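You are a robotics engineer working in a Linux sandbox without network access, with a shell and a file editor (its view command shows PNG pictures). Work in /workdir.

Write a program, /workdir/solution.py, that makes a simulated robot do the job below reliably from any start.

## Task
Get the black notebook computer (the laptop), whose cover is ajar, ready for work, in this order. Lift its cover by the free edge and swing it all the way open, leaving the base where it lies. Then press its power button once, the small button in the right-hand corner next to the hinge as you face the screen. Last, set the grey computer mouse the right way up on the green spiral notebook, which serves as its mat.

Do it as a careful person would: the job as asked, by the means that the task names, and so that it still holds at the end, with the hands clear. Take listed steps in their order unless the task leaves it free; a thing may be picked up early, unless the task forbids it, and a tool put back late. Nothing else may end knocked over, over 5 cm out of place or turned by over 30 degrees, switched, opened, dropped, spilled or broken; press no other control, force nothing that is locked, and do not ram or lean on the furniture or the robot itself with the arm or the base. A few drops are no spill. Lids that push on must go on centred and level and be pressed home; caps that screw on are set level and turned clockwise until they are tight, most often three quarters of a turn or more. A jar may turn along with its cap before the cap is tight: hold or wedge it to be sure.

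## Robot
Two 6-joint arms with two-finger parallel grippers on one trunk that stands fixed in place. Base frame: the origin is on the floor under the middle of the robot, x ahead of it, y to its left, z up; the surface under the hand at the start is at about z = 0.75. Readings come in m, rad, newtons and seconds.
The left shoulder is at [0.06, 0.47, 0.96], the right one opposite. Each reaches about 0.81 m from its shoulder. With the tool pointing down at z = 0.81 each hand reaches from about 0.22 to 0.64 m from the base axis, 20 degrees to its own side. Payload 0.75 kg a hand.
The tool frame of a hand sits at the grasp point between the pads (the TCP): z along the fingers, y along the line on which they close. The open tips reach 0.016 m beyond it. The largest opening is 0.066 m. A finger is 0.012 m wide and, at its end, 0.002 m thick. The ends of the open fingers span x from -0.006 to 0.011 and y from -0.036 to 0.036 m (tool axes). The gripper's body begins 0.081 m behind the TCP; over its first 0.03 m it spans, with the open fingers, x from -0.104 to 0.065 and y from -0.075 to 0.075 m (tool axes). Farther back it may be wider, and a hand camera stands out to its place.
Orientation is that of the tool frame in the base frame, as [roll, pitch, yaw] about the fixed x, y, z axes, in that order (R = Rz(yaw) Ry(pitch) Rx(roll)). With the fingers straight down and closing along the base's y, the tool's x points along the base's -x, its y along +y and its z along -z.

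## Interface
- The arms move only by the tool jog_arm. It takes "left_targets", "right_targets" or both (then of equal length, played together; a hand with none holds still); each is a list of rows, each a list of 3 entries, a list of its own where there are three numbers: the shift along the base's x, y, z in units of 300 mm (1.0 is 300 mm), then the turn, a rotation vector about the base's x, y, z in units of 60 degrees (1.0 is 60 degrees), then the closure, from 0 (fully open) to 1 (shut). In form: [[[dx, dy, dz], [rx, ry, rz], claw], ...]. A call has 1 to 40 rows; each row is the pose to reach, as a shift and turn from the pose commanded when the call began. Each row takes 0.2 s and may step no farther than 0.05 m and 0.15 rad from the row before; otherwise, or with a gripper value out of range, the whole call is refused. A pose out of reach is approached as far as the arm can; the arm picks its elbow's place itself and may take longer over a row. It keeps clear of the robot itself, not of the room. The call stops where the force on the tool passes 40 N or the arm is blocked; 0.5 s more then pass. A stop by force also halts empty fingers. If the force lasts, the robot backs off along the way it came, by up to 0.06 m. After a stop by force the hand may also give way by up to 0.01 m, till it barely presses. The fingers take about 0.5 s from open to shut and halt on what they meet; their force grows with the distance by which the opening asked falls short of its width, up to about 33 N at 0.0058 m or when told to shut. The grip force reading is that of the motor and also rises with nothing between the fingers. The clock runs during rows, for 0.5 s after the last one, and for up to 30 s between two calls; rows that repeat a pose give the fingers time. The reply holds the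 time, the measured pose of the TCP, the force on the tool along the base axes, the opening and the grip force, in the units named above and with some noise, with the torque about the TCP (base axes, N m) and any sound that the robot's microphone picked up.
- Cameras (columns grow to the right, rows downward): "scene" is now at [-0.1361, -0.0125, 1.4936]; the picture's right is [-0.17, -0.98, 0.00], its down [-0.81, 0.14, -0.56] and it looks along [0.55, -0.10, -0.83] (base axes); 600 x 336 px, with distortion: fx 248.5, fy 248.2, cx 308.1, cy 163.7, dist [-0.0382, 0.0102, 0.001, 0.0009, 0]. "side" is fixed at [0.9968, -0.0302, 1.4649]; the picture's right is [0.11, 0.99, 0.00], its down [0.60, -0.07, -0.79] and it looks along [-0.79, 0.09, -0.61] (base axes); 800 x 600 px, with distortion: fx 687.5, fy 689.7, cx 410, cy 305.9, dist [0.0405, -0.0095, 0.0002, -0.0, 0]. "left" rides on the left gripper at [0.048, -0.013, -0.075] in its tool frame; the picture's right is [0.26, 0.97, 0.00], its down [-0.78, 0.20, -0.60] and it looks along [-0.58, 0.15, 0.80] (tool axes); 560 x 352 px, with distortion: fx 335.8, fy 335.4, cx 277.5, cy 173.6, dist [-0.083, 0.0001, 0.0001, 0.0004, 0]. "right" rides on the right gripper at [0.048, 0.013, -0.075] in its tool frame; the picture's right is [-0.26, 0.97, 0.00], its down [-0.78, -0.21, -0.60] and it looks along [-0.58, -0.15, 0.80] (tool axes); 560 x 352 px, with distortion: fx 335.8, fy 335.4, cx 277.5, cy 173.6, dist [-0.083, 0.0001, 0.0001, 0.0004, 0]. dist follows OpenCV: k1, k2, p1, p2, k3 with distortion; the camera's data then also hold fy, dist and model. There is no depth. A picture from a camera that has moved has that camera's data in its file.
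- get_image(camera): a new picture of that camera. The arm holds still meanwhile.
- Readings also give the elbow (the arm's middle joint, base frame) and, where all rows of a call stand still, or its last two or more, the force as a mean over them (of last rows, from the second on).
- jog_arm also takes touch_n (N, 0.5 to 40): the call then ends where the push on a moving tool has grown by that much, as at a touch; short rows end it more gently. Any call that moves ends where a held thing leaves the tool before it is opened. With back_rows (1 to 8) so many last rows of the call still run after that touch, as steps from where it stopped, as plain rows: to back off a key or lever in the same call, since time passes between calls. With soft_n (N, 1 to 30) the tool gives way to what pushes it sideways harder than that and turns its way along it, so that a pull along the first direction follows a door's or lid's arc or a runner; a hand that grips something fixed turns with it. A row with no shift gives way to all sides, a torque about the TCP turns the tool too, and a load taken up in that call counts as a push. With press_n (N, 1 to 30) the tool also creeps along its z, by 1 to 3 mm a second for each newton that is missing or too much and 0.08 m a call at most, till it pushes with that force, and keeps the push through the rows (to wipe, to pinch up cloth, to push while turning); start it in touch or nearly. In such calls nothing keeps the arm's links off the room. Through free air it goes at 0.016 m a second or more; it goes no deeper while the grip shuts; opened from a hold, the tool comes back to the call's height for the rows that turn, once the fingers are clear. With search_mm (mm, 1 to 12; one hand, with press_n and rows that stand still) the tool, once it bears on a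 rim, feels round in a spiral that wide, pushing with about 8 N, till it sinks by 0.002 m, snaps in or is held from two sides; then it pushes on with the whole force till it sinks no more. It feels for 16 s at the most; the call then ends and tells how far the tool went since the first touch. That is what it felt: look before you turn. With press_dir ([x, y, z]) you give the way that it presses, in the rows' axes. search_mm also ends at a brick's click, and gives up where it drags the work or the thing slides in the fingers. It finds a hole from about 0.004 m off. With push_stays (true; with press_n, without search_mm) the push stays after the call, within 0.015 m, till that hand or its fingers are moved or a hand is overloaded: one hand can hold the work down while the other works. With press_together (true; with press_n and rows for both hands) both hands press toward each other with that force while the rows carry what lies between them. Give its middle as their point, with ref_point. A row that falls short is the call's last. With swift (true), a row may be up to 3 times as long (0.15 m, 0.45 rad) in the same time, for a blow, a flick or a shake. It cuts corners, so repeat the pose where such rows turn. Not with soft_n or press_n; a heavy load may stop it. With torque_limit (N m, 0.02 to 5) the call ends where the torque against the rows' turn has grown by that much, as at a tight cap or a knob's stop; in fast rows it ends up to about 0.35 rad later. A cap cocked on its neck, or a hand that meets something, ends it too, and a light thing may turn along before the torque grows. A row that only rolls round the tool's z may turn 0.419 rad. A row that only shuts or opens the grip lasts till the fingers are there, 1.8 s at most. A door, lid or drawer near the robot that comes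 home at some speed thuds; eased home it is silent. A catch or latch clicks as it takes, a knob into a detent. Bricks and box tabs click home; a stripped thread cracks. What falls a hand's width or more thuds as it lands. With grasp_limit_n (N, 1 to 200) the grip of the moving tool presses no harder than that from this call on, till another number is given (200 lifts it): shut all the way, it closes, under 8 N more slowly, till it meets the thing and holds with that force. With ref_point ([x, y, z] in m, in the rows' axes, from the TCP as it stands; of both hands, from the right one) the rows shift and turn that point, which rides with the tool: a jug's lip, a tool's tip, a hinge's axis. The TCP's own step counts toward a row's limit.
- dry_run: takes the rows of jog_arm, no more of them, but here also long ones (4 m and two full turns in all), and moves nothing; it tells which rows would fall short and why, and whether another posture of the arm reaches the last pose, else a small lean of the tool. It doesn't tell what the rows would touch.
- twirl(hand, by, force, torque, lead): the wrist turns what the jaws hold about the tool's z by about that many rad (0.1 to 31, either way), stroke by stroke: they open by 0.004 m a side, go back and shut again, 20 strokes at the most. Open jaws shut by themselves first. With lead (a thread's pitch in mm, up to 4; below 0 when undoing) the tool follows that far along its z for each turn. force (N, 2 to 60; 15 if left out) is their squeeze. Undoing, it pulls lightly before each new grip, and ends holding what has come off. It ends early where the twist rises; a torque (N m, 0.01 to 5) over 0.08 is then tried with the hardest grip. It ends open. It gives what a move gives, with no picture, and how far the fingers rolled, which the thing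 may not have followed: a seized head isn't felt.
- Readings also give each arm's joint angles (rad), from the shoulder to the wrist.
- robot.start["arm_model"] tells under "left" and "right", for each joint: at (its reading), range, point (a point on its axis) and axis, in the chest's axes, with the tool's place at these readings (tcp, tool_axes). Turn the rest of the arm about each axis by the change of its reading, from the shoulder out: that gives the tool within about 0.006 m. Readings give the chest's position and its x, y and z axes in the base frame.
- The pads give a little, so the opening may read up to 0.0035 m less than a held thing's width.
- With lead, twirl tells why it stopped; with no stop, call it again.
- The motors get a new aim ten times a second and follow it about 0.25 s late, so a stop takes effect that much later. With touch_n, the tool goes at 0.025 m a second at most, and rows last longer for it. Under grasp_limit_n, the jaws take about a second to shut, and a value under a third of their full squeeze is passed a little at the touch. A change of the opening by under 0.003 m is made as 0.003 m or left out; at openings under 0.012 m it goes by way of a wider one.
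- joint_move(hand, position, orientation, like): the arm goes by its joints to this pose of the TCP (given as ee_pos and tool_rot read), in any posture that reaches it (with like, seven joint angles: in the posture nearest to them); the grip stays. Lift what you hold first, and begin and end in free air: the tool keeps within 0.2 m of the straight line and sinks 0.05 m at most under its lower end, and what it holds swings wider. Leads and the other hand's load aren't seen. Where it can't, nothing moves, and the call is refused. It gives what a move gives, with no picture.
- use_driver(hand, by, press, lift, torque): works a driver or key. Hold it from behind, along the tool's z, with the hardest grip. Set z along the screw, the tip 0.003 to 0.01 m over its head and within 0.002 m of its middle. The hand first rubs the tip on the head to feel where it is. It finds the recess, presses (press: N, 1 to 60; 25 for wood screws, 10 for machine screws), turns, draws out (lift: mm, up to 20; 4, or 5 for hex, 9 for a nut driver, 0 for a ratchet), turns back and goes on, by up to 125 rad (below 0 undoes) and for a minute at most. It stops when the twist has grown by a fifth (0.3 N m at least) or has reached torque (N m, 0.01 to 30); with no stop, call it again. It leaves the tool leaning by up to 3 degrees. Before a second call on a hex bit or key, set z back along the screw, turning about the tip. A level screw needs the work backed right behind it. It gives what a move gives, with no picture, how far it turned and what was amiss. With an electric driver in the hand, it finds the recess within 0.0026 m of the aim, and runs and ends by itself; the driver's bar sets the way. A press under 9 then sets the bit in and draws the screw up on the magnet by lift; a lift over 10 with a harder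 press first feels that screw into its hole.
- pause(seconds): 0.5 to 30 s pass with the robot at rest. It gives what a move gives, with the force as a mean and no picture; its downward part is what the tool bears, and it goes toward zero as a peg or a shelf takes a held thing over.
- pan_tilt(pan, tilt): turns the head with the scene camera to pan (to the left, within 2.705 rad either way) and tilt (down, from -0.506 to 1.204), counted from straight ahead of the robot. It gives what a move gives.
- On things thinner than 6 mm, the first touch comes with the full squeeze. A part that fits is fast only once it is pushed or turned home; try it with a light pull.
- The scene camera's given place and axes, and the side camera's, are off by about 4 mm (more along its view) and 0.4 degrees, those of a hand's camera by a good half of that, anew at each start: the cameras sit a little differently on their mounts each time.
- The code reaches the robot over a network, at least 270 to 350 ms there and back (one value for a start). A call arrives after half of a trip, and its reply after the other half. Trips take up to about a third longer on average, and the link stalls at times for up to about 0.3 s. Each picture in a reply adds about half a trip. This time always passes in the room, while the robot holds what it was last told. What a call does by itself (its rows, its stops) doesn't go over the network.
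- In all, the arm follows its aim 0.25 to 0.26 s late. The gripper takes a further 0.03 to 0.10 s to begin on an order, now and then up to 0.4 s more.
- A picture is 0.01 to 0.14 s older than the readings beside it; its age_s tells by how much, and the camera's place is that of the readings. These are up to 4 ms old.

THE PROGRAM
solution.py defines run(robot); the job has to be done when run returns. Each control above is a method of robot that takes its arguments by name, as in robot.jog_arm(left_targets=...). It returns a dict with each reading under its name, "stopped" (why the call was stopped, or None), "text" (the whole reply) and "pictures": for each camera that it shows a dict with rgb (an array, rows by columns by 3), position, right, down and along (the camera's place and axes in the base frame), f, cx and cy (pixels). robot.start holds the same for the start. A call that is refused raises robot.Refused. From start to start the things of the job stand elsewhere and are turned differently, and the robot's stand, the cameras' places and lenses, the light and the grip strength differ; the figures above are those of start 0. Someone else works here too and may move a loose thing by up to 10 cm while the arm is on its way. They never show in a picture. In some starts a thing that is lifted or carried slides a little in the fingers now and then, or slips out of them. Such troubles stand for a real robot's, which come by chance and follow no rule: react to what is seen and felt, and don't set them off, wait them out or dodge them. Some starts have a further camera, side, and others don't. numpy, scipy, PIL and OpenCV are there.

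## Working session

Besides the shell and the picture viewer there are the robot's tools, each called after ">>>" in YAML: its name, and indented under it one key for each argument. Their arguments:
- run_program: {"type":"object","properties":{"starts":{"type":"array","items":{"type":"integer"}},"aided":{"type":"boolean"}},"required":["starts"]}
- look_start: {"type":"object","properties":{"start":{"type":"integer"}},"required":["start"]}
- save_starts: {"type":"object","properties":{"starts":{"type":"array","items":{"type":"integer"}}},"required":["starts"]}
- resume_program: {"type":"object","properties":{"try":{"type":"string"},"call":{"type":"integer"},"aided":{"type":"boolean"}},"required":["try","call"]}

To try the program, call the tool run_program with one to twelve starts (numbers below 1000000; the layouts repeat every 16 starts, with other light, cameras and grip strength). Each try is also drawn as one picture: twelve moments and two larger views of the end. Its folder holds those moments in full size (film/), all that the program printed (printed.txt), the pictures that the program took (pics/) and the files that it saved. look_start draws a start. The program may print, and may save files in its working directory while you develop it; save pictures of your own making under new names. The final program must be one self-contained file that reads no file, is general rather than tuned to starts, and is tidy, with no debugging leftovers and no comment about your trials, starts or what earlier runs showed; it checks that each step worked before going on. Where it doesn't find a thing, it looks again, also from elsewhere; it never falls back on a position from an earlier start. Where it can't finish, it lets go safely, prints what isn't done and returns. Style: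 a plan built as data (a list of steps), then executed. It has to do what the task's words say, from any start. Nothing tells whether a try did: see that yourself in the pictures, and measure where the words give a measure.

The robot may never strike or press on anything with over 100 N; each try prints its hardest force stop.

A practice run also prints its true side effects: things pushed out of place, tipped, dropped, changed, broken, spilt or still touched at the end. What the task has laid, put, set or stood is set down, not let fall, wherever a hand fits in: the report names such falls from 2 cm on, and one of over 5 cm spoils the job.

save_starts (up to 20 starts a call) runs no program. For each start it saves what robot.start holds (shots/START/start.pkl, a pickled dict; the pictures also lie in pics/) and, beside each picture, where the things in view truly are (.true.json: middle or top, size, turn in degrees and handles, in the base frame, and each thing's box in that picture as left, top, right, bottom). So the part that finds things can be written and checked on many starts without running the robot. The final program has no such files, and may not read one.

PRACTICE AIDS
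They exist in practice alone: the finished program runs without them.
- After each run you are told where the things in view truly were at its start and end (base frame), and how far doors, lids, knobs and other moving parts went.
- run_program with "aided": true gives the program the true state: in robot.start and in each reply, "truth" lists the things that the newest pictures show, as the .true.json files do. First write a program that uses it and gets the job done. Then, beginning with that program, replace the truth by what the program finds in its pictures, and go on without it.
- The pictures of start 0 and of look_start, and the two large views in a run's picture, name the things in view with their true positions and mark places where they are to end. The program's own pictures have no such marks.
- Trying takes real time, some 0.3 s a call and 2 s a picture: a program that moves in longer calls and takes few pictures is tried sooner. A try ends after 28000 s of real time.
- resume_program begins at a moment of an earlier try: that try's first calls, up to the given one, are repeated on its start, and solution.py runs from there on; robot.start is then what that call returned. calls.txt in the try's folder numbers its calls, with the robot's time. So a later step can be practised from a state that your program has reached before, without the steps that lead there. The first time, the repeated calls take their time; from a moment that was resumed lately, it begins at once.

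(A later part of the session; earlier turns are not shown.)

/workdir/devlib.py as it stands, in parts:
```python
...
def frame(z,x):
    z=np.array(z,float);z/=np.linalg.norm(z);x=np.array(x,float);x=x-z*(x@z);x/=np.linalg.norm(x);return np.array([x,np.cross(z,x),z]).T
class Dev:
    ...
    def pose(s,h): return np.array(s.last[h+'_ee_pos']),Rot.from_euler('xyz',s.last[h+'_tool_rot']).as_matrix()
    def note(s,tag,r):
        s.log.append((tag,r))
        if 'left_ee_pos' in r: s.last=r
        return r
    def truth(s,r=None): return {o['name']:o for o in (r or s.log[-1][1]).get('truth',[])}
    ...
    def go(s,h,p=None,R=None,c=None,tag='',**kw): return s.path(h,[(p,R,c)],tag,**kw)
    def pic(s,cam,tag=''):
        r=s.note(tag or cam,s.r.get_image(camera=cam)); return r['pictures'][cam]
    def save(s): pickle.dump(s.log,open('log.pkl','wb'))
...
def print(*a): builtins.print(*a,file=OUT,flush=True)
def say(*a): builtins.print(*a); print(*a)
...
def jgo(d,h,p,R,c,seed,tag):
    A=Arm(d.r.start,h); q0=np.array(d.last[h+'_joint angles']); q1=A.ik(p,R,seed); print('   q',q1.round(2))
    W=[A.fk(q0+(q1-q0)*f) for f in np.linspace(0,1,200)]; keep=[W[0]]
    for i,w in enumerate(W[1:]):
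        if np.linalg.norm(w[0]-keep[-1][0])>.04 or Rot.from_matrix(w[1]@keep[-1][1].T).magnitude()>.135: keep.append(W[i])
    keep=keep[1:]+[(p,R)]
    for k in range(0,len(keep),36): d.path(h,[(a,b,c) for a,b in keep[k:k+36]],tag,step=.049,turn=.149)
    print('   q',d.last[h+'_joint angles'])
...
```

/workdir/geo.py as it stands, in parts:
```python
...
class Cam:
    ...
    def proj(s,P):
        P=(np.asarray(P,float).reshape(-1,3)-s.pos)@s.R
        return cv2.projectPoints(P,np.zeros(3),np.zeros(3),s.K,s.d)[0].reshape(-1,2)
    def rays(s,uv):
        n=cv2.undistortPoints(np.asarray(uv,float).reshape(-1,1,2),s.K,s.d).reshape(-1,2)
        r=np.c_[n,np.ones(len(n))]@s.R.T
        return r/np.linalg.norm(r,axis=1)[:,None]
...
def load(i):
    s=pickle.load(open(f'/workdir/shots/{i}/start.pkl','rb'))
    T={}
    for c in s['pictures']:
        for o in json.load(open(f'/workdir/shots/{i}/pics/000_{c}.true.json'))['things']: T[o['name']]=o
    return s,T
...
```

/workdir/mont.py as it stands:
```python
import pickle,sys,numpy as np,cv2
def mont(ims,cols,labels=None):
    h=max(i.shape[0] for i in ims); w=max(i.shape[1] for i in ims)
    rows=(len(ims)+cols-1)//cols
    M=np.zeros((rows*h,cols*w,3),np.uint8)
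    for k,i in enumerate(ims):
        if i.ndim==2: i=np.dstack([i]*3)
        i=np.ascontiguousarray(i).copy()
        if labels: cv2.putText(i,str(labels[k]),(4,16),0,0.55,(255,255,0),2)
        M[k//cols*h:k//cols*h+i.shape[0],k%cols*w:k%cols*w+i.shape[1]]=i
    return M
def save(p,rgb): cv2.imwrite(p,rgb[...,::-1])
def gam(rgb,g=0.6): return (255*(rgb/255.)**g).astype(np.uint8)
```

View /workdir/tmp/a.png

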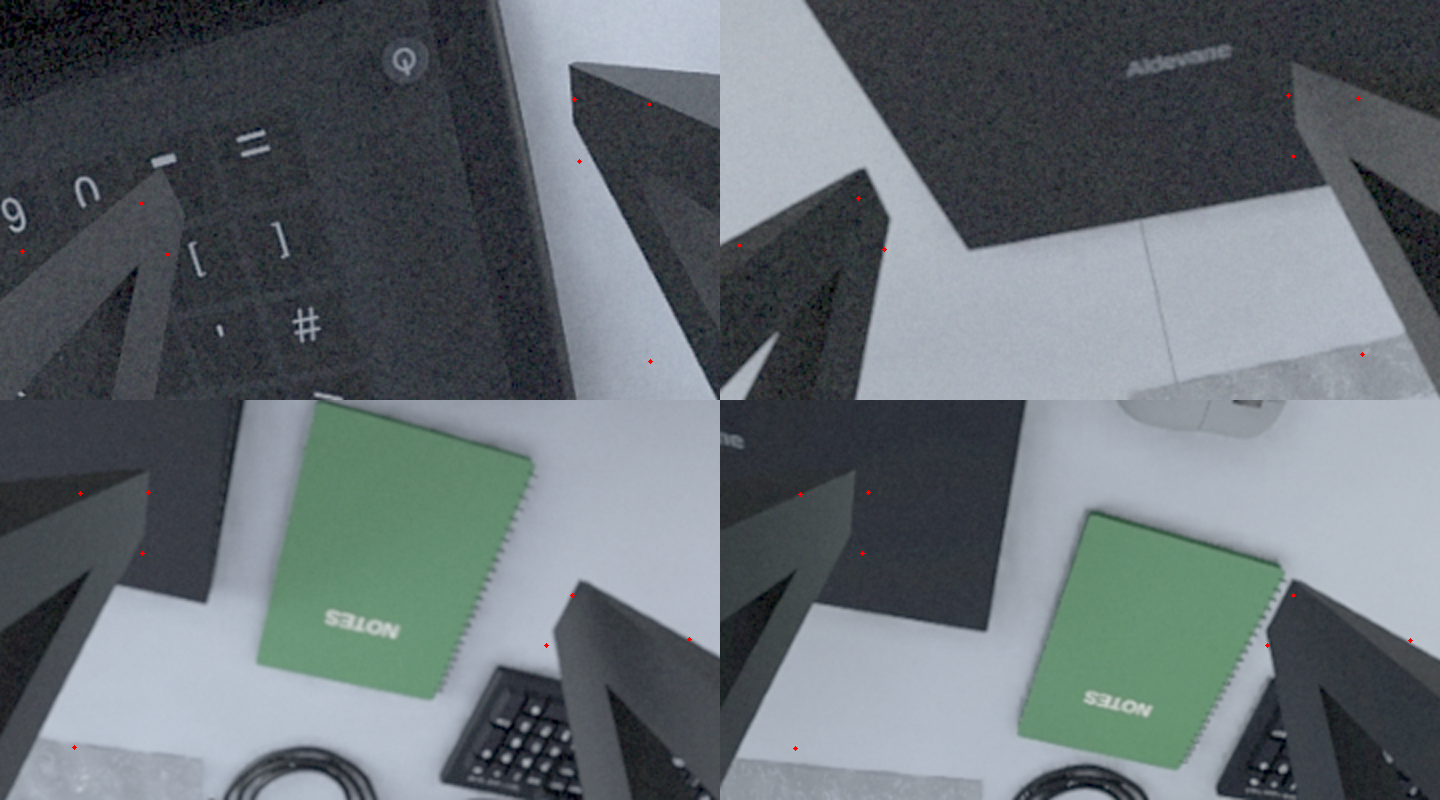

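```bash
cd /workdir && cat > fing.py <<'E'
from geo import *
from mont import *
from scipy.ndimage import map_coordinates
from scipy.optimize import minimize,least_squares
import itertools
np.set_printoptions(precision=1,suppress=True,linewidth=200)
def tcam(r,h):
    c=Cam(r['pictures'][h]); R=Rot.from_euler('xyz',r[h+'_tool_rot']).as_matrix(); c.pos=(c.pos-r[h+'_ee_pos'])@R; c.R=R.T@c.R; return c
C={(i,h):tcam(load(i)[0],h) for i in range(16) for h in('left','right')}
c=C[5,'right']
uv=np.array([(172,124),(184.5,149),(386,71),(388,102.5)])
f=lambda v:(c.proj([[v[0],v[2]-.033,v[3]],[v[1],v[2]-.033,v[3]],[v[0],v[2]+.033,v[3]],[v[1],v[2]+.033,v[3]]])-uv).ravel()
r=least_squares(f,[.005,-.005,0,.016]);print(r.x*1000,r.fun)
def ony(c,uv,y): r=c.rays(uv); return c.pos+r*((y-c.pos[1])/r[:,1])[:,None]
m=lambda u:(np.array(u,float)-[720,0])/2+[100,40]
print(ony(c,m([(720,246),(864,168),(889,218),(858,398)]),r.x[2]-.033)*1000)
print(ony(c,m([(1438,122),(1292,62),(1296,125),(1404,332),(1351,158)]),r.x[2]+.033)*1000)
for h in('left','right'): print(h,np.array([C[i,h].pos*1000 for i in range(16)]).T)
E
python3 fing.py
```

```text
[ 8.2 -1.7  1.7 19.2] [-0.1 -0.2  0.2  0.4 -0.3  0.2  0.3 -0.4]
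[[ 20.1 -31.3 -18.8]
 [  8.1 -31.3  19.2]
 [ -1.5 -31.3  19.2]
 [ -9.  -31.3 -13.6]]
[[ 20.5  34.7 -27.1]
 [  8.4  34.7  18.8]
 [ -2.   34.7  19.6]
 [ -6.2  34.7 -22.4]
 [  5.9  34.7  -6. ]]
left [[ 47.4  47.5  47.5  47.6  47.6  47.4  47.5  47.6  47.4  47.2  47.6  47.6  47.3  47.6  47.4  47.5]
 [-13.5 -13.3 -13.2 -13.4 -13.2 -13.4 -13.2 -13.6 -13.5 -13.4 -13.6 -13.3 -13.1 -13.1 -13.  -13.7]
 [-75.  -75.1 -75.1 -74.9 -74.9 -75.2 -75.1 -74.7 -74.8 -74.9 -75.3 -74.8 -75.3 -74.8 -75.  -75.1]]
right [[ 47.7  47.7  47.6  47.4  47.4  47.6  47.6  47.7  47.6  47.9  47.4  47.6  47.5  47.6  47.6  47.5]
 [ 13.3  13.2  13.2  13.   13.1  13.3  13.2  13.2  13.   12.9  13.   13.2  13.   13.2  13.3  13.3]
 [-73.6 -73.7 -73.4 -73.4 -73.5 -73.5 -73.4 -73.3 -73.4 -73.4 -73.4 -73.4 -73.5 -73.5 -73.4 -73.7]]
```

```bash
cd /workdir && cat > fing2.py <<'E'
exec(open('fing.py').read().split("c=C[5")[0])
import time
def model(s1=.29,s2=.19,dy=0,L=.02):
    E=[]
    for s in(-1,1):
        a=np.array([.005,s*.033,0]);b=np.array([-.005,s*.033,0])
        E+=[(a,b),(a,a+[s1*L,s*dy,-L]),(b,b+[-s2*L,s*dy,-L])]
    f=np.linspace(.1,.9,12)[:,None]
    return np.array([p+(q-p)*f for p,q in E])
def score(c,g,M,T):
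    uv=c.proj(M[None]+T[:,None,None]).reshape(len(T),6,-1,2); d=uv[:,:,-1:]-uv[:,:,:1]; n=d[...,::-1]*[1,-1]/np.linalg.norm(d,axis=-1,keepdims=True)*1.5
    s=lambda u:map_coordinates(g,[u[...,1],u[...,0]],order=1,mode='nearest')
    return np.sqrt(np.abs((s(uv+n)-s(uv-n)).reshape(len(T),6,3,4).mean(-1))).mean((1,2))
G=np.array(list(itertools.product(np.arange(-7,7.1,.7),np.arange(-7,7.1,.7),np.arange(-7,7.1,1))))/1000+[.002,0,.018]
def fit(c,M):
    g=cv2.GaussianBlur(np.log(c.rgb.mean(2)+15),(0,0),1.3); s=score(c,g,M,G); t=G[s.argmax()]
    r=minimize(lambda v:-score(c,g,M,v[None]/1000)[0],t*1000,method='Nelder-Mead',options=dict(initial_simplex=t*1000+np.vstack([np.zeros(3),np.eye(3)*.4])))
    r2=minimize(lambda v:-score(c,g,model(v[3],v[4],v[5]/100),v[None,:3]/1000)[0],np.r_[r.x,.29,.19,0.01],method='Nelder-Mead')
    return r.x,-r.fun,r2.x[3:]
ims=[]
for h in('left','right'):
    X=[]
    for i in range(16):
        c=C[i,h]; x,s,e=fit(c,model()); X.append(np.r_[x,s*100,e*100])
        im=gam(c.rgb,.5).copy()
        for u in c.proj(model()+x/1000): im[int(round(u[1])),int(round(u[0]))]=[255,0,0]
        ims.append(im[50:200,130:440])
    print(h);print(np.array(X).T);print(np.median(X,0),np.std(X,0))
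save('tmp/a.png',mont(ims[4:28],4))
E
time python3 fing2.py
```

```text
left
[[ 3.8  7.2  2.2  3.1  4.3  2.3  3.5  3.3  6.   3.1  0.4  2.8  3.4  2.4  4.4  3.3]
 [-0.6 -1.1  0.7 -0.3 -2.3 -0.4  1.2 -1.9 -1.6 -2.4  1.  -1.5  1.8 -2.3 -2.1 -0.1]
 [15.1 15.4 14.1 15.8 14.6 14.3 12.4 15.1 17.  17.8 15.5 16.2 12.9 18.2 13.2 15.5]
 [72.9 68.5 74.8 65.9 71.  59.8 74.8 69.6 69.4 82.2 64.  63.5 68.8 72.2 46.  68.7]
 [29.4 26.8 29.8 27.9 29.8 29.9 29.1 30.9 29.5 29.8 29.5 30.8 28.7 32.8 28.6 31.5]
 [30.3 25.6 21.6 24.8 20.8 33.  27.9 18.8 16.2 18.9 18.8 14.9 26.4  7.4 23.9 15.3]
 [13.4  9.   5.2 10.2 -1.  16.9 11.7  1.  -2.7  1.   1.   1.1 10.2 -6.   0.7 -0.7]]
[ 3.3 -0.8 15.3 69.1 29.7 21.2  1.1] [1.5 1.3 1.6 7.7 1.4 6.3 6.4]
right
[[ 3.   2.5  1.2  3.9  3.5  3.3  6.8  3.   3.1  3.5  3.2  5.3  4.9  2.   5.4  7. ]
 [ 0.8  0.3  2.2 -0.6 -2.1  1.6  1.3 -1.7  0.8  0.6  0.6  2.7 -2.3  0.3  0.9  0.4]
 [20.7 17.1 23.6 20.4 15.  19.4 13.8 21.4 22.6 15.1 14.2 17.9 17.4 15.4 16.5 14.6]
 [86.7 78.4 78.5 84.1 83.5 81.2 76.1 72.8 75.9 77.9 82.4 88.1 81.4 86.1 84.4 73.8]
 [30.  28.2 29.3 30.5 30.6 28.9 27.8 28.1 30.1 29.  29.5 29.1 30.9 30.3 28.8 26.2]
 [16.9 28.5 27.  15.5 19.3 22.7 27.5 23.5 16.7 26.7 19.5 20.8 17.5 22.8 19.4 36.8]
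 [-1.4 12.4 10.5 -4.7  1.   5.2 10.1  7.1 -3.2 11.2  1.1  1.   1.1  6.7  1.  22.2]]
[ 3.4  0.6 17.3 81.3 29.2 21.7  3.2] [1.6 1.4 3.1 4.5 1.2 5.4 6.8]
real	0m10.209s
user	0m11.700s
sys	0m1.926s
```

View /workdir/tmp/a.png

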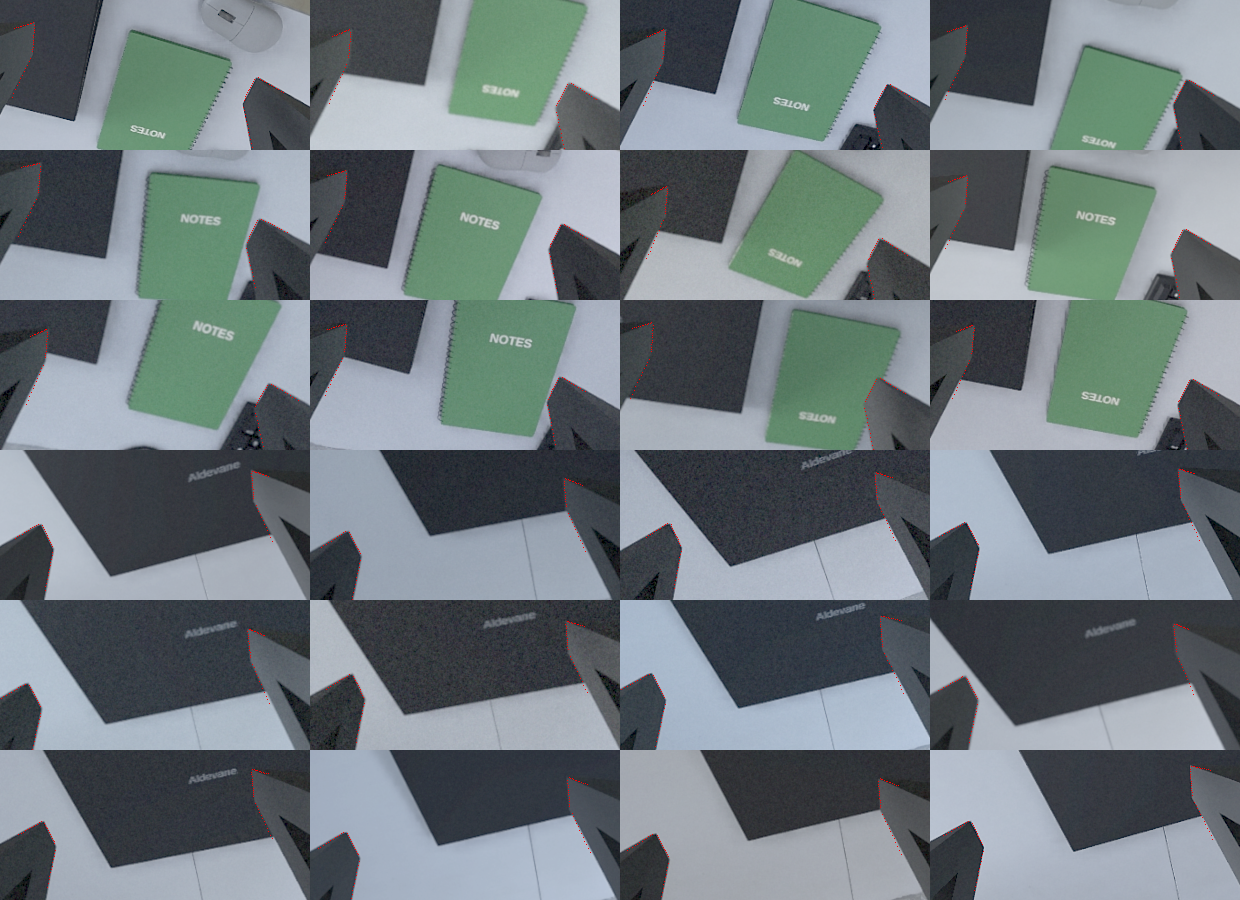

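```bash
cd /workdir && cat > e8.py <<'E'
Z=np.array([0,0,1.])
def main(d):
    T=d.truth(); m=T['computer mouse']; c=np.array(m['centre']); a=np.radians((m['yaw']+90)%180-90)
    R=frame(-Z,[np.sin(a),-np.cos(a),0]); p=np.array([c[0],c[1],.773])-R[:,0]*.0035
    def ms(t):
        o=d.truth().get('computer mouse'); say(t,o and (np.round((np.array(o['centre'])-c)*1000),o['yaw']-m['yaw'],o['tilt']),np.round((d.pose('left')[0]-p)*1000,1),d.last['left_contact_force'][2],d.last['left_grip_width'],d.last['left_grip_force'])
    jgo(d,'left',p+.14*Z,R,0,[.7,0,0,2,0,1,2.3],'over');d.pic('left')
    for h in (.08,.045,.025):
        d.go('left',p+h*Z,R,step=.012);d.pic('left')
    d.go('left',p+.012*Z,R,step=.005);ms('12')
    d.go('left',p,R,step=.005);d.pic('left');ms('0')
    d.go('left',c=1,grasp_limit_n=15);d.pic('left');ms('shut')
    d.go('left',p+.05*Z,R,step=.01);d.pic('left');ms('up'); d.pic('scene')
    if 'side' in d.r.start['pictures']: d.pic('side')
E
cat devlib.py e8.py > solution.py
```

```text
(no output)
```

>>> run_program:
  starts: [0,5,12]
  aided: true

```text
start 0: the program ran to its end; ended at 18 s after 17 calls; force stops 0; side effects: mouse far is still touched; picture: runs/012_start0/film.png
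truly, at the start (base frame, m): laptop lid middle [0.382, -0.03, 0.813], turned to 19.9 degrees (shut 0.0, open 105.0); computer mouse middle [0.28, 0.32, 0.769], turned 12.0 degrees; notebook middle [0.445, 0.27, 0.756], turned -90.0 degrees; laptop middle [0.375, -0.03, 0.76], turned 90.0 degrees
truly, at the end (base frame, m): laptop lid middle [0.382, -0.03, 0.813], turned to 19.9 degrees (shut 0.0, open 105.0); computer mouse middle [0.272, 0.328, 0.809], turned 12.0 degrees; notebook middle [0.445, 0.27, 0.756], turned -90.0 degrees; number pad dot key middle [0.524, 0.419, 0.772], slid to -0.0 (shut 0.0, open 0.004); number pad Enter key middle [0.533, 0.4, 0.772], slid to -0.0 (shut 0.0, open 0.004); number pad 0 key middle [0.525, 0.447, 0.772], slid to -0.0 (shut 0.0, open 0.004); number pad 3 key middle [0.543, 0.418, 0.772], slid to -0.0 (shut 0.0, open 0.004); number pad 2 key middle [0.543, 0.437, 0.772], slid to -0.0 (shut 0.0, open 0.004); Right key middle [0.526, 0.48, 0.772], slid to -0.0 (shut 0.0, open 0.004); number pad 1 key middle [0.544, 0.456, 0.772], slid to -0.0 (shut 0.0, open 0.004); number pad 6 key middle [0.562, 0.418, 0.772], slid to -0.0 (shut 0.0, open 0.004); Down key middle [0.526, 0.498, 0.772], slid to -0.0 (shut 0.0, open 0.004); number pad plus key middle [0.57, 0.399, 0.772], slid to -0.0 (shut 0.0, open 0.004); number pad 5 key middle [0.562, 0.437, 0.772], slid to -0.0 (shut 0.0, open 0.004); number pad 4 key middle [0.563, 0.455, 0.772], slid to -0.0 (shut 0.0, open 0.004); Left key middle [0.527, 0.517, 0.772], slid to -0.0 (shut 0.0, open 0.004)
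truly, parts that move: laptop lid turns from 0 (shut) to 105 (open) degrees: 19.9 at the start, 19.9 to 19.9 on the way, 19.9 at the end; number pad dot key slides from 0 (shut) to 4 (open) mm: -0 at the start, -0 to -0 on the way, -0 at the end; number pad Enter key slides from 0 (shut) to 4 (open) mm: -0 at the start, -0 to -0 on the way, -0 at the end; number pad 0 key slides from 0 (shut) to 4 (open) mm: -0 at the start, -0 to -0 on the way, -0 at the end; number pad 3 key slides from 0 (shut) to 4 (open) mm: -0 at the start, -0 to -0 on the way, -0 at the end; number pad 2 key slides from 0 (shut) to 4 (open) mm: -0 at the start, -0 to -0 on the way, -0 at the end; Right key slides from 0 (shut) to 4 (open) mm: -0 at the start, -0 to -0 on the way, -0 at the end; number pad 1 key slides from 0 (shut) to 4 (open) mm: -0 at the start, -0 to -0 on the way, -0 at the end
12 (array([0., 0., 0.]), 0.0, 0) [-0.2 -0.5 12.2] 7.4 0.066 0.1
0 (array([0., 0., 0.]), 0.0, 0) [-0.5 -0.4 -0.3] 7.8 0.066 0.1
shut (array([-1.,  0.,  0.]), 0.0, 0) [-0.3 -0.5 -0.7] 5.8 0.06 12.7
up (array([-8.,  8., 40.]), 0.0, 2) [-8.2  5.2 39.7] -12.5 0.06 13.5

start 5: the program ran to its end; ended at 18 s after 17 calls; force stops 0; side effects: mouse far is still touched; picture: runs/012_start5/film.png
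truly, at the start (base frame, m): laptop lid middle [0.382, -0.08, 0.813], turned to 19.9 degrees (shut 0.0, open 105.0); computer mouse middle [0.289, 0.209, 0.769], turned -176.0 degrees; notebook middle [0.445, 0.22, 0.756], turned -90.0 degrees; laptop middle [0.375, -0.08, 0.76], turned 90.0 degrees
truly, at the end (base frame, m): laptop lid middle [0.382, -0.08, 0.813], turned to 19.9 degrees (shut 0.0, open 105.0); computer mouse middle [0.286, 0.249, 0.804], turned 174.0 degrees; notebook middle [0.445, 0.22, 0.756], turned -90.0 degrees; number pad Enter key middle [0.533, 0.35, 0.772], slid to -0.0 (shut 0.0, open 0.004); number pad dot key middle [0.524, 0.369, 0.772], slid to -0.0 (shut 0.0, open 0.004); number pad 3 key middle [0.543, 0.368, 0.772], slid to -0.0 (shut 0.0, open 0.004); number pad 0 key middle [0.525, 0.397, 0.772], slid to -0.0 (shut 0.0, open 0.004); number pad 2 key middle [0.543, 0.387, 0.772], slid to -0.0 (shut 0.0, open 0.004); laptop middle [0.375, -0.08, 0.76], turned 90.0 degrees; number pad plus key middle [0.57, 0.349, 0.772], slid to -0.0 (shut 0.0, open 0.004); number pad 6 key middle [0.562, 0.368, 0.772], slid to -0.0 (shut 0.0, open 0.004); number pad 1 key middle [0.544, 0.406, 0.772], slid to -0.0 (shut 0.0, open 0.004); Right key middle [0.526, 0.43, 0.772], slid to -0.0 (shut 0.0, open 0.004); number pad 5 key middle [0.562, 0.387, 0.772], slid to -0.0 (shut 0.0, open 0.004); number pad 9 key middle [0.58, 0.367, 0.772], slid to -0.0 (shut 0.0, open 0.004); Down key middle [0.526, 0.448, 0.772], slid to -0.0 (shut 0.0, open 0.004)
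truly, parts that move: laptop lid turns from 0 (shut) to 105 (open) degrees: 19.9 at the start, 19.9 to 19.9 on the way, 19.9 at the end; number pad Enter key slides from 0 (shut) to 4 (open) mm: -0 at the start, -0 to -0 on the way, -0 at the end; number pad dot key slides from 0 (shut) to 4 (open) mm: -0 at the start, -0 to -0 on the way, -0 at the end; number pad 3 key slides from 0 (shut) to 4 (open) mm: -0 at the start, -0 to -0 on the way, -0 at the end; number pad 0 key slides from 0 (shut) to 4 (open) mm: -0 at the start, -0 to -0 on the way, -0 at the end; number pad 2 key slides from 0 (shut) to 4 (open) mm: -0 at the start, -0 to -0 on the way, -0 at the end; number pad plus key slides from 0 (shut) to 4 (open) mm: -0 at the start, -0 to -0 on the way, -0 at the end; number pad 6 key slides from 0 (shut) to 4 (open) mm: -0 at the start, -0 to -0 on the way, -0 at the end
12 (array([ 7., 29.,  0.]), -3.0, 0) [ 0.6  0.4 11.9] 7.0 0.066 0.0
0 (array([ 5., 30.,  0.]), 355.0, 0) [-0.1 -0.5 -0.2] 5.9 0.066 0.0
shut (array([ 2., 31.,  0.]), 350.0, 0) [-0.6 -0.7 -1. ] 6.7 0.0548 14.8
up (array([-3., 40., 35.]), 350.0, 1) [-7.1  7.3 34.2] -13.0 0.0544 14.0

start 12: the program ran to its end; ended at 20 s after 17 calls; force stops 0; side effects: none; picture: runs/012_start12/film.png
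truly, at the start (base frame, m): laptop lid middle [0.332, -0.13, 0.813], turned to 20.0 degrees (shut 0.0, open 105.0); computer mouse middle [0.236, 0.2, 0.769], turned 14.0 degrees; notebook middle [0.409, 0.181, 0.756], turned 89.0 degrees; laptop middle [0.325, -0.13, 0.76], turned 90.0 degrees
truly, at the end (base frame, m): laptop lid middle [0.332, -0.13, 0.813], turned to 20.0 degrees (shut 0.0, open 105.0); computer mouse middle [0.236, 0.2, 0.769], turned 12.0 degrees; notebook middle [0.409, 0.181, 0.756], turned 89.0 degrees; number pad dot key middle [0.474, 0.319, 0.772], slid to -0.0 (shut 0.0, open 0.004); number pad Enter key middle [0.483, 0.3, 0.772], slid to -0.0 (shut 0.0, open 0.004); number pad 0 key middle [0.475, 0.347, 0.772], slid to -0.0 (shut 0.0, open 0.004); number pad 3 key middle [0.493, 0.319, 0.772], slid to -0.0 (shut 0.0, open 0.004); number pad 2 key middle [0.493, 0.337, 0.772], slid to -0.0 (shut 0.0, open 0.004); Right key middle [0.476, 0.38, 0.772], slid to -0.0 (shut 0.0, open 0.004); number pad 1 key middle [0.494, 0.356, 0.772], slid to -0.0 (shut 0.0, open 0.004); number pad 6 key middle [0.512, 0.318, 0.772], slid to -0.0 (shut 0.0, open 0.004); number pad plus key middle [0.52, 0.299, 0.772], slid to -0.0 (shut 0.0, open 0.004); number pad 5 key middle [0.512, 0.337, 0.772], slid to -0.0 (shut 0.0, open 0.004); number pad 4 key middle [0.513, 0.355, 0.772], slid to -0.0 (shut 0.0, open 0.004); number pad 9 key middle [0.53, 0.318, 0.772], slid to -0.0 (shut 0.0, open 0.004); number pad 8 key middle [0.531, 0.336, 0.772], slid to -0.0 (shut 0.0, open 0.004)
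truly, parts that move: laptop lid turns from 0 (shut) to 105 (open) degrees: 20 at the start, 20 to 20 on the way, 20 at the end; number pad dot key slides from 0 (shut) to 4 (open) mm: -0 at the start, -0 to -0 on the way, -0 at the end; number pad Enter key slides from 0 (shut) to 4 (open) mm: -0 at the start, -0 to -0 on the way, -0 at the end; number pad 0 key slides from 0 (shut) to 4 (open) mm: -0 at the start, -0 to -0 on the way, -0 at the end; number pad 3 key slides from 0 (shut) to 4 (open) mm: -0 at the start, -0 to -0 on the way, -0 at the end; number pad 2 key slides from 0 (shut) to 4 (open) mm: -0 at the start, -0 to -0 on the way, -0 at the end; Right key slides from 0 (shut) to 4 (open) mm: -0 at the start, -0 to -0 on the way, -0 at the end; number pad 6 key slides from 0 (shut) to 4 (open) mm: -0 at the start, -0 to -0 on the way, -0 at the end
12 (array([0., 0., 0.]), 0.0, 0) [ 0.  -0.3 31. ] 6.5 0.066 0.1
0 (array([0., 0., 0.]), 0.0, 0) [ 0.  -0.3 31. ] 6.6 0.066 0.0
shut (array([0., 0., 0.]), -2.0, 14) [ 0.3 -0.2 30.5] 6.3 0.0 10.6
up (array([0., 0., 0.]), -2.0, 14) [-2.7  6.3 38. ] -9.9 0.0 10.1
```

```bash
cd /workdir && python3 - <<'E'
import pickle
from mont import *
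L=pickle.load(open('runs/012_start12/log.pkl','rb'))
print([l for l in L[10][1]['text'].split('\n') if not l.startswith(('left_','right_','chest','head','t:'))], L[10][1]['left_joint angles'])
ims=[];lab=[]
for s in (0,5,12):
    L=pickle.load(open(f'runs/012_start{s}/log.pkl','rb'))
    for i in (2,6,8,13): ims.append(cv2.resize(gam(L[i][1]['pictures']['left']['rgb'],.8)[:300,60:500],None,fx=.9,fy=.9,interpolation=cv2.INTER_AREA));lab.append(f'{s}:{i}')
save('tmp/a.png',mont(ims,4,lab))
E
```

```text
["left hand out of reach, approached as far as the arm can: row 1 (row 1: the arm would meet the robot's body; short by 0.005 m and 0.0 rad)", "left joints allow a turn about the tool's z of: [3.491, -0.175]"] [0.986, 0.243, 0.0, 2.218, 0.007, 0.677, 2.8]
```

View /workdir/tmp/a.png

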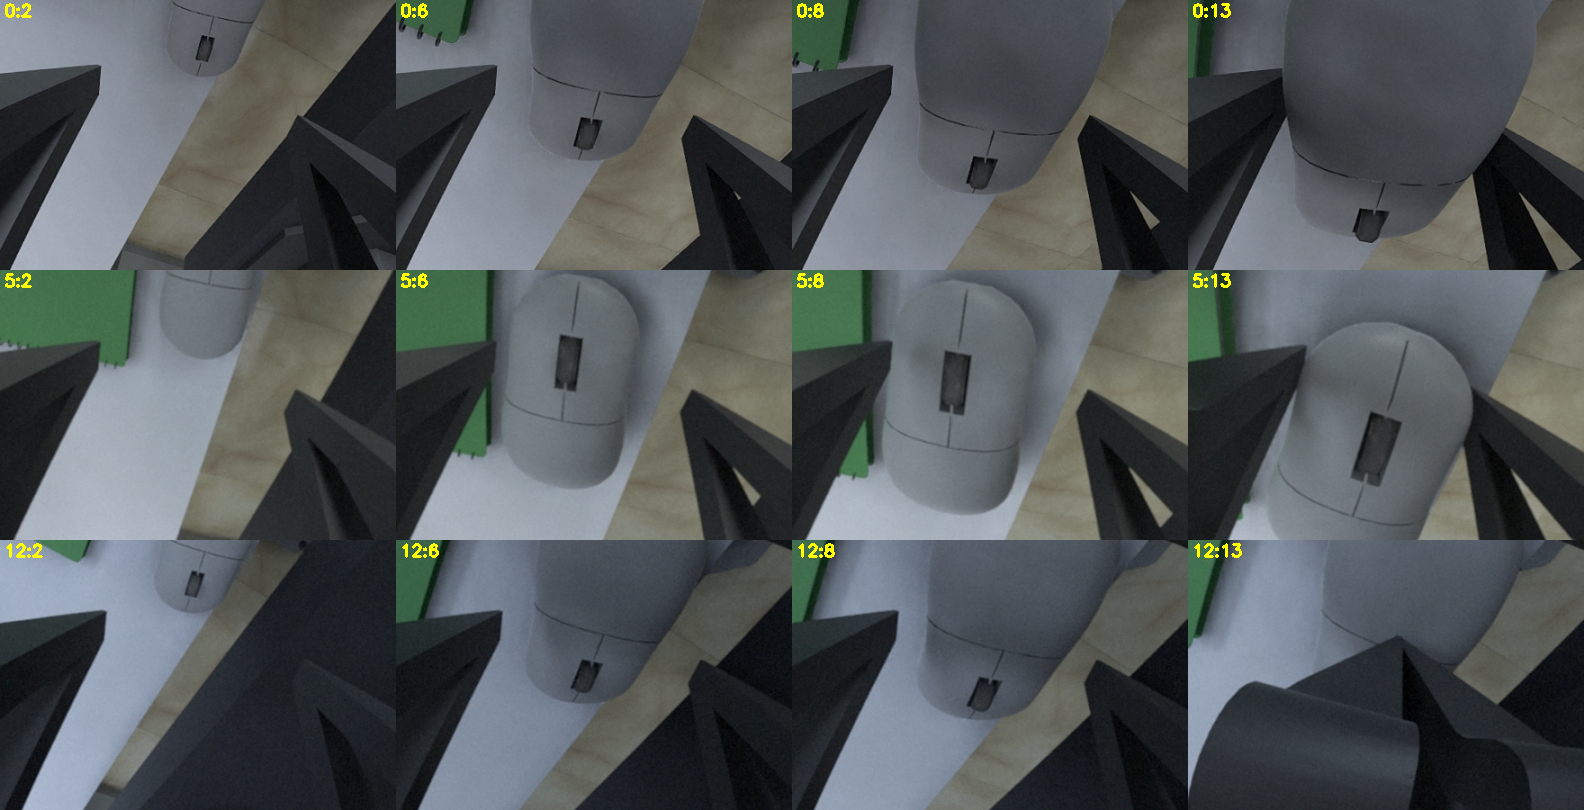

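```bash
cd /workdir && cat > e9.py <<'E'
import re
Z=np.array([0,0,1.])
def main(d):
    R=frame(-Z,[0,-1,0]); jgo(d,'left',np.array([.26,.2,.9]),R,0,[.7,0,0,2,0,1,2.3],'over')
    def dry(p,R,show=False):
        p0,R0=d.pose('left'); rv=(Rot.from_matrix(R@R0.T).as_rotvec()/(np.pi/3)).tolist()
        rows=[[((p+Z*h-p0)/.3).tolist(),rv,0] for h in [.13]+list(np.arange(.06,-.0201,-.004))]
        r=d.r.dry_run(left_targets=rows)
        if show: say({k:v for k,v in r.items() if k!='truth'})
        m=re.search(r'rows? (\d+)',r['text']); return 68-4*int(m.group(1))+4 if m else -20
    dry(np.array([.236,.2,.773]),R,True); dry(np.array([.336,.2,.773]),R,True)
    for yaw,lean,pit in ((0,0,0),(14,0,0),(-14,0,0),(0,5,0),(0,10,0),(14,10,0),(0,15,0),(0,0,12),(0,0,-12),(-179,0,0),(-166,0,0),(-90,0,0),(-45,0,0)):
        a=np.radians(yaw); R=Rot.from_euler('y',lean,degrees=True).as_matrix()@frame(-Z,[np.sin(a),-np.cos(a),0])@Rot.from_euler('y',pit,degrees=True).as_matrix()
        say(yaw,lean,pit,[dry(np.array([x,.2,.773]),R) for x in (.20,.215,.226,.236,.246,.256,.266,.276)])
E
cat devlib.py e9.py > solution.py
```

```text
(no output)
```

>>> run_program:
  starts: [12]
  aided: true

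```text
start 12: the program ran to its end; ended at 36 s after 107 calls; force stops 0; side effects: none; picture: runs/013_start12/film.png
truly, at the start (base frame, m): laptop lid middle [0.332, -0.13, 0.813], turned to 20.0 degrees (shut 0.0, open 105.0); computer mouse middle [0.236, 0.2, 0.769], turned 14.0 degrees; notebook middle [0.409, 0.181, 0.756], turned 89.0 degrees; laptop middle [0.325, -0.13, 0.76], turned 90.0 degrees
truly, at the end (base frame, m): laptop lid middle [0.332, -0.13, 0.813], turned to 20.0 degrees (shut 0.0, open 105.0); computer mouse middle [0.236, 0.2, 0.769], turned 14.0 degrees; notebook middle [0.409, 0.181, 0.756], turned 89.0 degrees; number pad dot key middle [0.474, 0.319, 0.772], slid to -0.0 (shut 0.0, open 0.004); number pad Enter key middle [0.483, 0.3, 0.772], slid to -0.0 (shut 0.0, open 0.004); number pad 0 key middle [0.475, 0.347, 0.772], slid to -0.0 (shut 0.0, open 0.004); number pad 3 key middle [0.493, 0.319, 0.772], slid to -0.0 (shut 0.0, open 0.004); number pad 2 key middle [0.493, 0.337, 0.772], slid to -0.0 (shut 0.0, open 0.004); number pad 6 key middle [0.512, 0.318, 0.772], slid to -0.0 (shut 0.0, open 0.004); Right key middle [0.476, 0.38, 0.772], slid to -0.0 (shut 0.0, open 0.004); number pad plus key middle [0.52, 0.299, 0.772], slid to -0.0 (shut 0.0, open 0.004); number pad 1 key middle [0.494, 0.356, 0.772], slid to -0.0 (shut 0.0, open 0.004); number pad 5 key middle [0.512, 0.337, 0.772], slid to -0.0 (shut 0.0, open 0.004); number pad 9 key middle [0.53, 0.318, 0.772], slid to -0.0 (shut 0.0, open 0.004); number pad 4 key middle [0.513, 0.355, 0.772], slid to -0.0 (shut 0.0, open 0.004); number pad 8 key middle [0.531, 0.336, 0.772], slid to -0.0 (shut 0.0, open 0.004)
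truly, parts that move: laptop lid turns from 0 (shut) to 105 (open) degrees: 20 at the start, 20 to 20 on the way, 20 at the end; number pad Enter key slides from 0 (shut) to 4 (open) mm: -0 at the start, -0 to -0 on the way, -0 at the end; number pad dot key slides from 0 (shut) to 4 (open) mm: -0 at the start, -0 to -0 on the way, -0 at the end; number pad 0 key slides from 0 (shut) to 4 (open) mm: -0 at the start, -0 to -0 on the way, -0 at the end; number pad 3 key slides from 0 (shut) to 4 (open) mm: -0 at the start, -0 to -0 on the way, -0 at the end; number pad 2 key slides from 0 (shut) to 4 (open) mm: -0 at the start, -0 to -0 on the way, -0 at the end; number pad 6 key slides from 0 (shut) to 4 (open) mm: -0 at the start, -0 to -0 on the way, -0 at the end; number pad plus key slides from 0 (shut) to 4 (open) mm: -0 at the start, -0 to -0 on the way, -0 at the end
{'stopped': None, 'text': "left hand would fall short: row 18, 19, 20, 21, 22 (row 18: the arm would meet the robot's body; short by 0.006 m and 0.0 rad; no clear posture reaches the last pose from here; it does with the tool turned by [-0.192, 0.192, -0.017] rad about the base axes)", 'left hand would fall short': "row 18, 19, 20, 21, 22 (row 18: the arm would meet the robot's body; short by 0.006 m and 0.0 rad; no clear posture reaches the last pose from here; it does with the tool turned by [-0.192, 0.192, -0.017] rad about the base axes)", 'pictures': {}}
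{'stopped': None, 'text': 'every row is in reach', 'every row is in reach': '', 'pictures': {}}
0 0 0 [64, 56, 32, 0, -20, -20, -20, -20]
14 0 0 [64, 56, 36, 20, -20, -20, -20, -20]
-14 0 0 [64, 60, 36, 16, -20, -20, -20, -20]
0 5 0 [64, 56, 24, -20, -20, -20, -20, -20]
0 10 0 [64, 52, 12, -20, -20, -20, -20, -20]
14 10 0 [64, 52, 20, -20, -20, -20, -20, -20]
0 15 0 [60, 48, -20, -20, -20, -20, -20, -20]
0 0 12 [64, 60, 36, 8, -12, -20, -20, -20]
0 0 -12 [64, 60, 36, 4, -16, -20, -20, -20]
-179 0 0 [64, 56, 32, -20, -20, -20, -20, -20]
-166 0 0 [64, 60, 32, 8, -20, -20, -20, -20]
-90 0 0 [8, -20, -20, -20, -20, -20, -20, -20]
-45 0 0 [64, 48, 24, 4, -20, -20, -20, -20]
```

```bash
cd /workdir && python3 - <<'E'
from geo import *
from mont import *
L=pickle.load(open('runs/011_start2/log.pkl','rb'))
def top(c,ctr,half,res):
    g=np.arange(-half,half+1e-9,res); X,Y=np.meshgrid(-g,-g,indexing='ij'); P=np.dstack([X,Y,0*X])+ctr
    uv=c.proj(P).reshape(len(g),len(g),2).astype(np.float32); return cv2.remap(c.rgb,uv,None,cv2.INTER_CUBIC)
b=np.array([.478,-.195,.768]); ims=[]
for i,h in((51,.05),(53,.05),(53,.0125)): ims.append(gam(top(Cam(L[i][1]['pictures']['right']),b,h,h/200),.5))
for i in (0,3,5,9,12,15):
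    s,T=load(i); ims.append(gam(top(Cam(s['pictures']['scene']),np.array([.33,T['computer mouse']['centre'][1],.765]),.2,.001),.7))
save('tmp/a.png',cv2.resize(mont(ims,3),None,fx=.8,fy=.8,interpolation=cv2.INTER_AREA))
E
```

```text
(no output)
```

View /workdir/tmp/a.png

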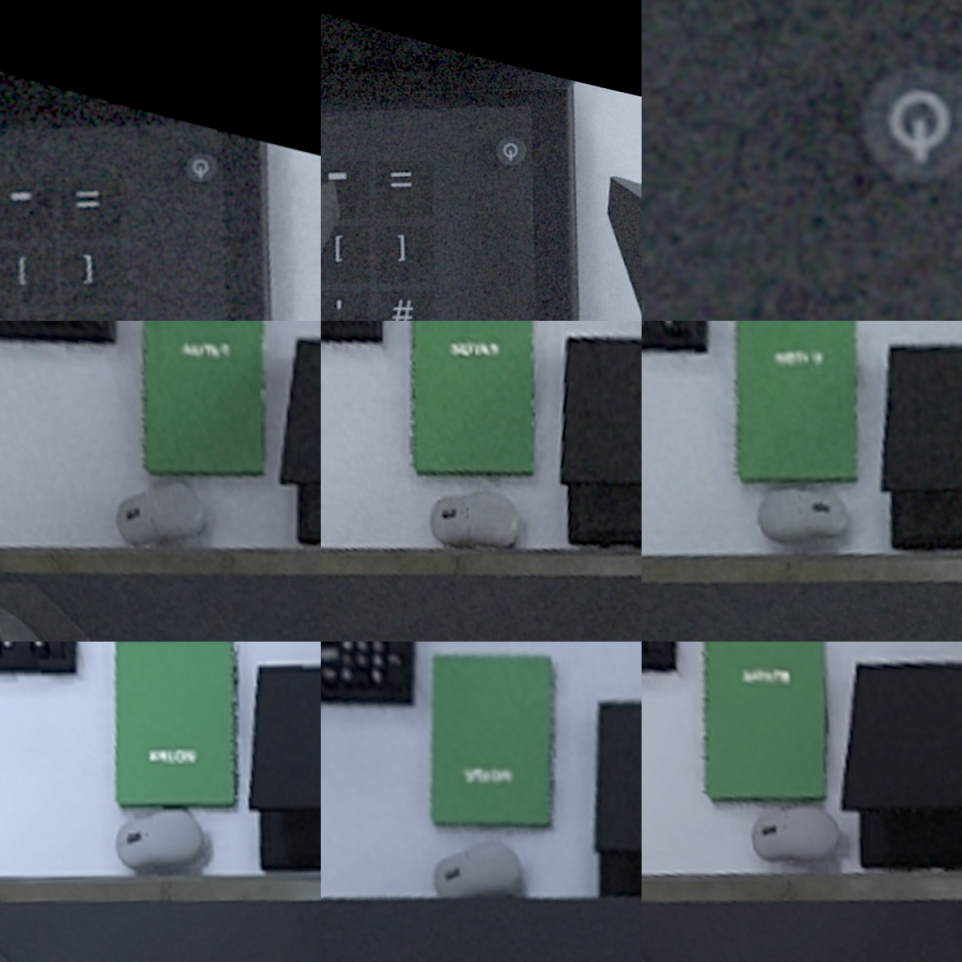

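```bash
cd /workdir && cat > vis.py <<'E'
import itertools
from scipy.ndimage import map_coordinates
from scipy.optimize import minimize


class View:
    """One picture with its camera model."""

    def __init__(self, picture):
        self.rgb = np.asarray(picture["rgb"])
        self.pos = np.array(picture["position"], float)
        u, _, v = np.linalg.svd(np.array([picture[k] for k in ("right", "down", "along")], float).T)
        self.axes = u @ v
        self.focal = np.array([picture["f"], picture.get("fy", picture["f"])])
        self.centre = np.array([picture["cx"], picture["cy"]])
        self.dist = np.array(picture.get("dist", [0] * 5), float)

    def project(self, points):
        q = (np.asarray(points, float) - self.pos) @ self.axes
        x, y = (np.clip(q[..., k] / np.maximum(q[..., 2], 1e-3), -1.6, 1.6) for k in (0, 1))
        k1, k2, p1, p2, k3 = self.dist
        r = x * x + y * y
        g = 1 + r * (k1 + r * (k2 + r * k3))
        bent = [x * g + 2 * p1 * x * y + p2 * (r + 2 * x * x), y * g + p1 * (r + 2 * y * y) + 2 * p2 * x * y]
        return np.stack(bent, -1) * self.focal + self.centre

    def log_grey(self, blur):
        return cv2.GaussianBlur(np.log(self.rgb.mean(2) + 15), (0, 0), blur)

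    def from_above(self, centre, half, cell):
        """The level plane through centre as a square map, and the place of each of its cells."""
        g = np.arange(half, -half - 1e-9, -cell)
        places = np.dstack(np.meshgrid(g, g, [0.0], indexing="ij")) + centre
        return cv2.remap(self.rgb, self.project(places).astype(np.float32), None, cv2.INTER_LINEAR), places


def sample(image, uv):
    return map_coordinates(image, [uv[..., 1], uv[..., 0]], order=1, mode="nearest")


def grid(*axes):
    return np.array(list(itertools.product(*axes)), float)


def climb(score, start, steps):
    """The local maximum of score near start, and its value."""
    steps = np.asarray(steps, float)
    simplex = np.vstack([np.zeros(len(steps)), np.eye(len(steps))])
    best = minimize(lambda v: -score(start + v * steps), simplex[0], method="Nelder-Mead",
                    options=dict(initial_simplex=simplex, xatol=0.02, fatol=1e-4))
    return start + best.x * steps, -best.fun


def find_fingertips(view, tcp, rot):
    """Where the hand's camera sees the point between the open fingers' ends, in tool axes."""
    edges = []
    for side in (-0.033, 0.033):
        a, b = np.array([0.005, side, 0]), np.array([-0.005, side, 0])
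        edges += [(a, b), (a, a + [0.0058, 0, -0.02]), (b, b + [-0.002, 0, -0.011])]
    model = np.array([a + (b - a) * np.linspace(0.1, 0.9, 12)[:, None] for a, b in edges])
    image = view.log_grey(1.3)

    def score(tips):
        uv = view.project((model + tips[..., None, None, :]) @ rot.T + tcp)
        run = uv[..., -1:, :] - uv[..., :1, :]
        across = 1.5 * run[..., ::-1] * [1, -1] / np.linalg.norm(run, axis=-1, keepdims=True)
        step = sample(image, uv + across) - sample(image, uv - across)
        return np.sqrt(np.abs(step.reshape(*step.shape[:-1], 3, 4).mean(-1))).mean((-1, -2))

    trials = grid(np.arange(-5.6, 5.7, 0.7), np.arange(-5.6, 5.7, 0.7), range(-7, 8)) / 1000 + [0.0035, 0, 0.0165]
    return climb(score, trials[score(trials).argmax()], [0.0004] * 3)


def find_button(view, guess, reach):
    """The power symbol's place within reach of guess, and how well it matches."""
    cell = 0.0004
    top, places = view.from_above(guess, reach + 0.010, cell)
    top = cv2.GaussianBlur(top.mean(2).astype(np.float32), (0, 0), 0.7)
    best = (None, -1)
    for scale in (0.88, 1.0, 1.14):
        down, right = np.mgrid[-25:26, -25:26] * cell * 1000 / scale
        r = np.hypot(down, right)
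        symbol = (np.abs(r - 1.95) < 0.45) | ((np.abs(right) < 0.45) & (np.abs(down - 1.6) < 1.5))
        pattern = cv2.GaussianBlur((0.25 * (r < 4.5) + symbol).astype(np.float32), (0, 0), 1.2)
        match = cv2.matchTemplate(top, pattern, cv2.TM_CCOEFF_NORMED)
        i, j = np.unravel_index(match.argmax(), match.shape)
        if match[i, j] > best[1]:
            best = (places[i + 25, j + 25], match[i, j])
    return best
E
cat > e10.py <<'E'
Z=np.array([0,0,1.])
def main(d):
    h='right'; d.note('p',d.r.pause(seconds=.5)); d.cmd={k:d.pose(k)[0] for k in ('left','right')}; d.claw={'left':0,'right':0}
    tips,s=find_fingertips(View(d.pic(h)),*d.pose(h)); say(tips,s)
    b=np.array([.478,-.195,.768]); R=frame([.466,0,-1],[1,0,0]); K=tips-[.005,0,0]
    for n,off in enumerate(([0,0],[-4,0],[4,0],[0,4],[0,-4],[-8,0],[7,0],[0,7])):
        o=np.r_[off,0]/1000
        d.go(h,b-R@K+[-.035,0,.09],R,.55,'up')
        for back,up in ((.016,.04),(.007,.022),(0,.009)):
            d.go(h,b+o-R@K+[-back,0,up],R,.55,'dn',step=.008)
            if n==0 or back: b,s=find_button(View(d.pic(h)),b,.025); print('   b',b,s)
        d.go(h,c=1,tag='shut',grasp_limit_n=200); out=[]
        if n==0: d.pic(h)
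        for k in range(6):
            r=d.go(h,[*(b+o-R@K)[:2],d.pose(h)[0][2]-.005],R,tag='push',step=.005); p,Q=d.pose(h)
            out.append((np.round((p+Q@K-b)*1000,1).tolist(),r[h+'_contact_force'][2],d.truth().get('laptop power button',{}).get('now'),[l for l in r['text'].split('\n') if not l.startswith(('left','right','chest','head','t:'))]))
        say(off,out if n==0 else out[1::2])
        r=d.go(h,d.pose(h)[0]+[-.005,0,.07],tag='off'); say([l for l in r['text'].split('\n') if not l.startswith(('left','right','chest','head','t:'))])
        if n<2: d.pic('scene');d.pic(h)
E
sed -i 's/s.cmd={h:np.array(robot.start\[h+._ee_pos.\])/s.cmd={h:np.array(robot.start.get(h+"_ee_pos",[0,0,0.]))/; s/robot.start\[h+._grip_width.\]/robot.start.get(h+"_grip_width",.066)/' devlib.py
cat devlib.py vis.py e10.py > solution.py
```

```text
(no output)
```

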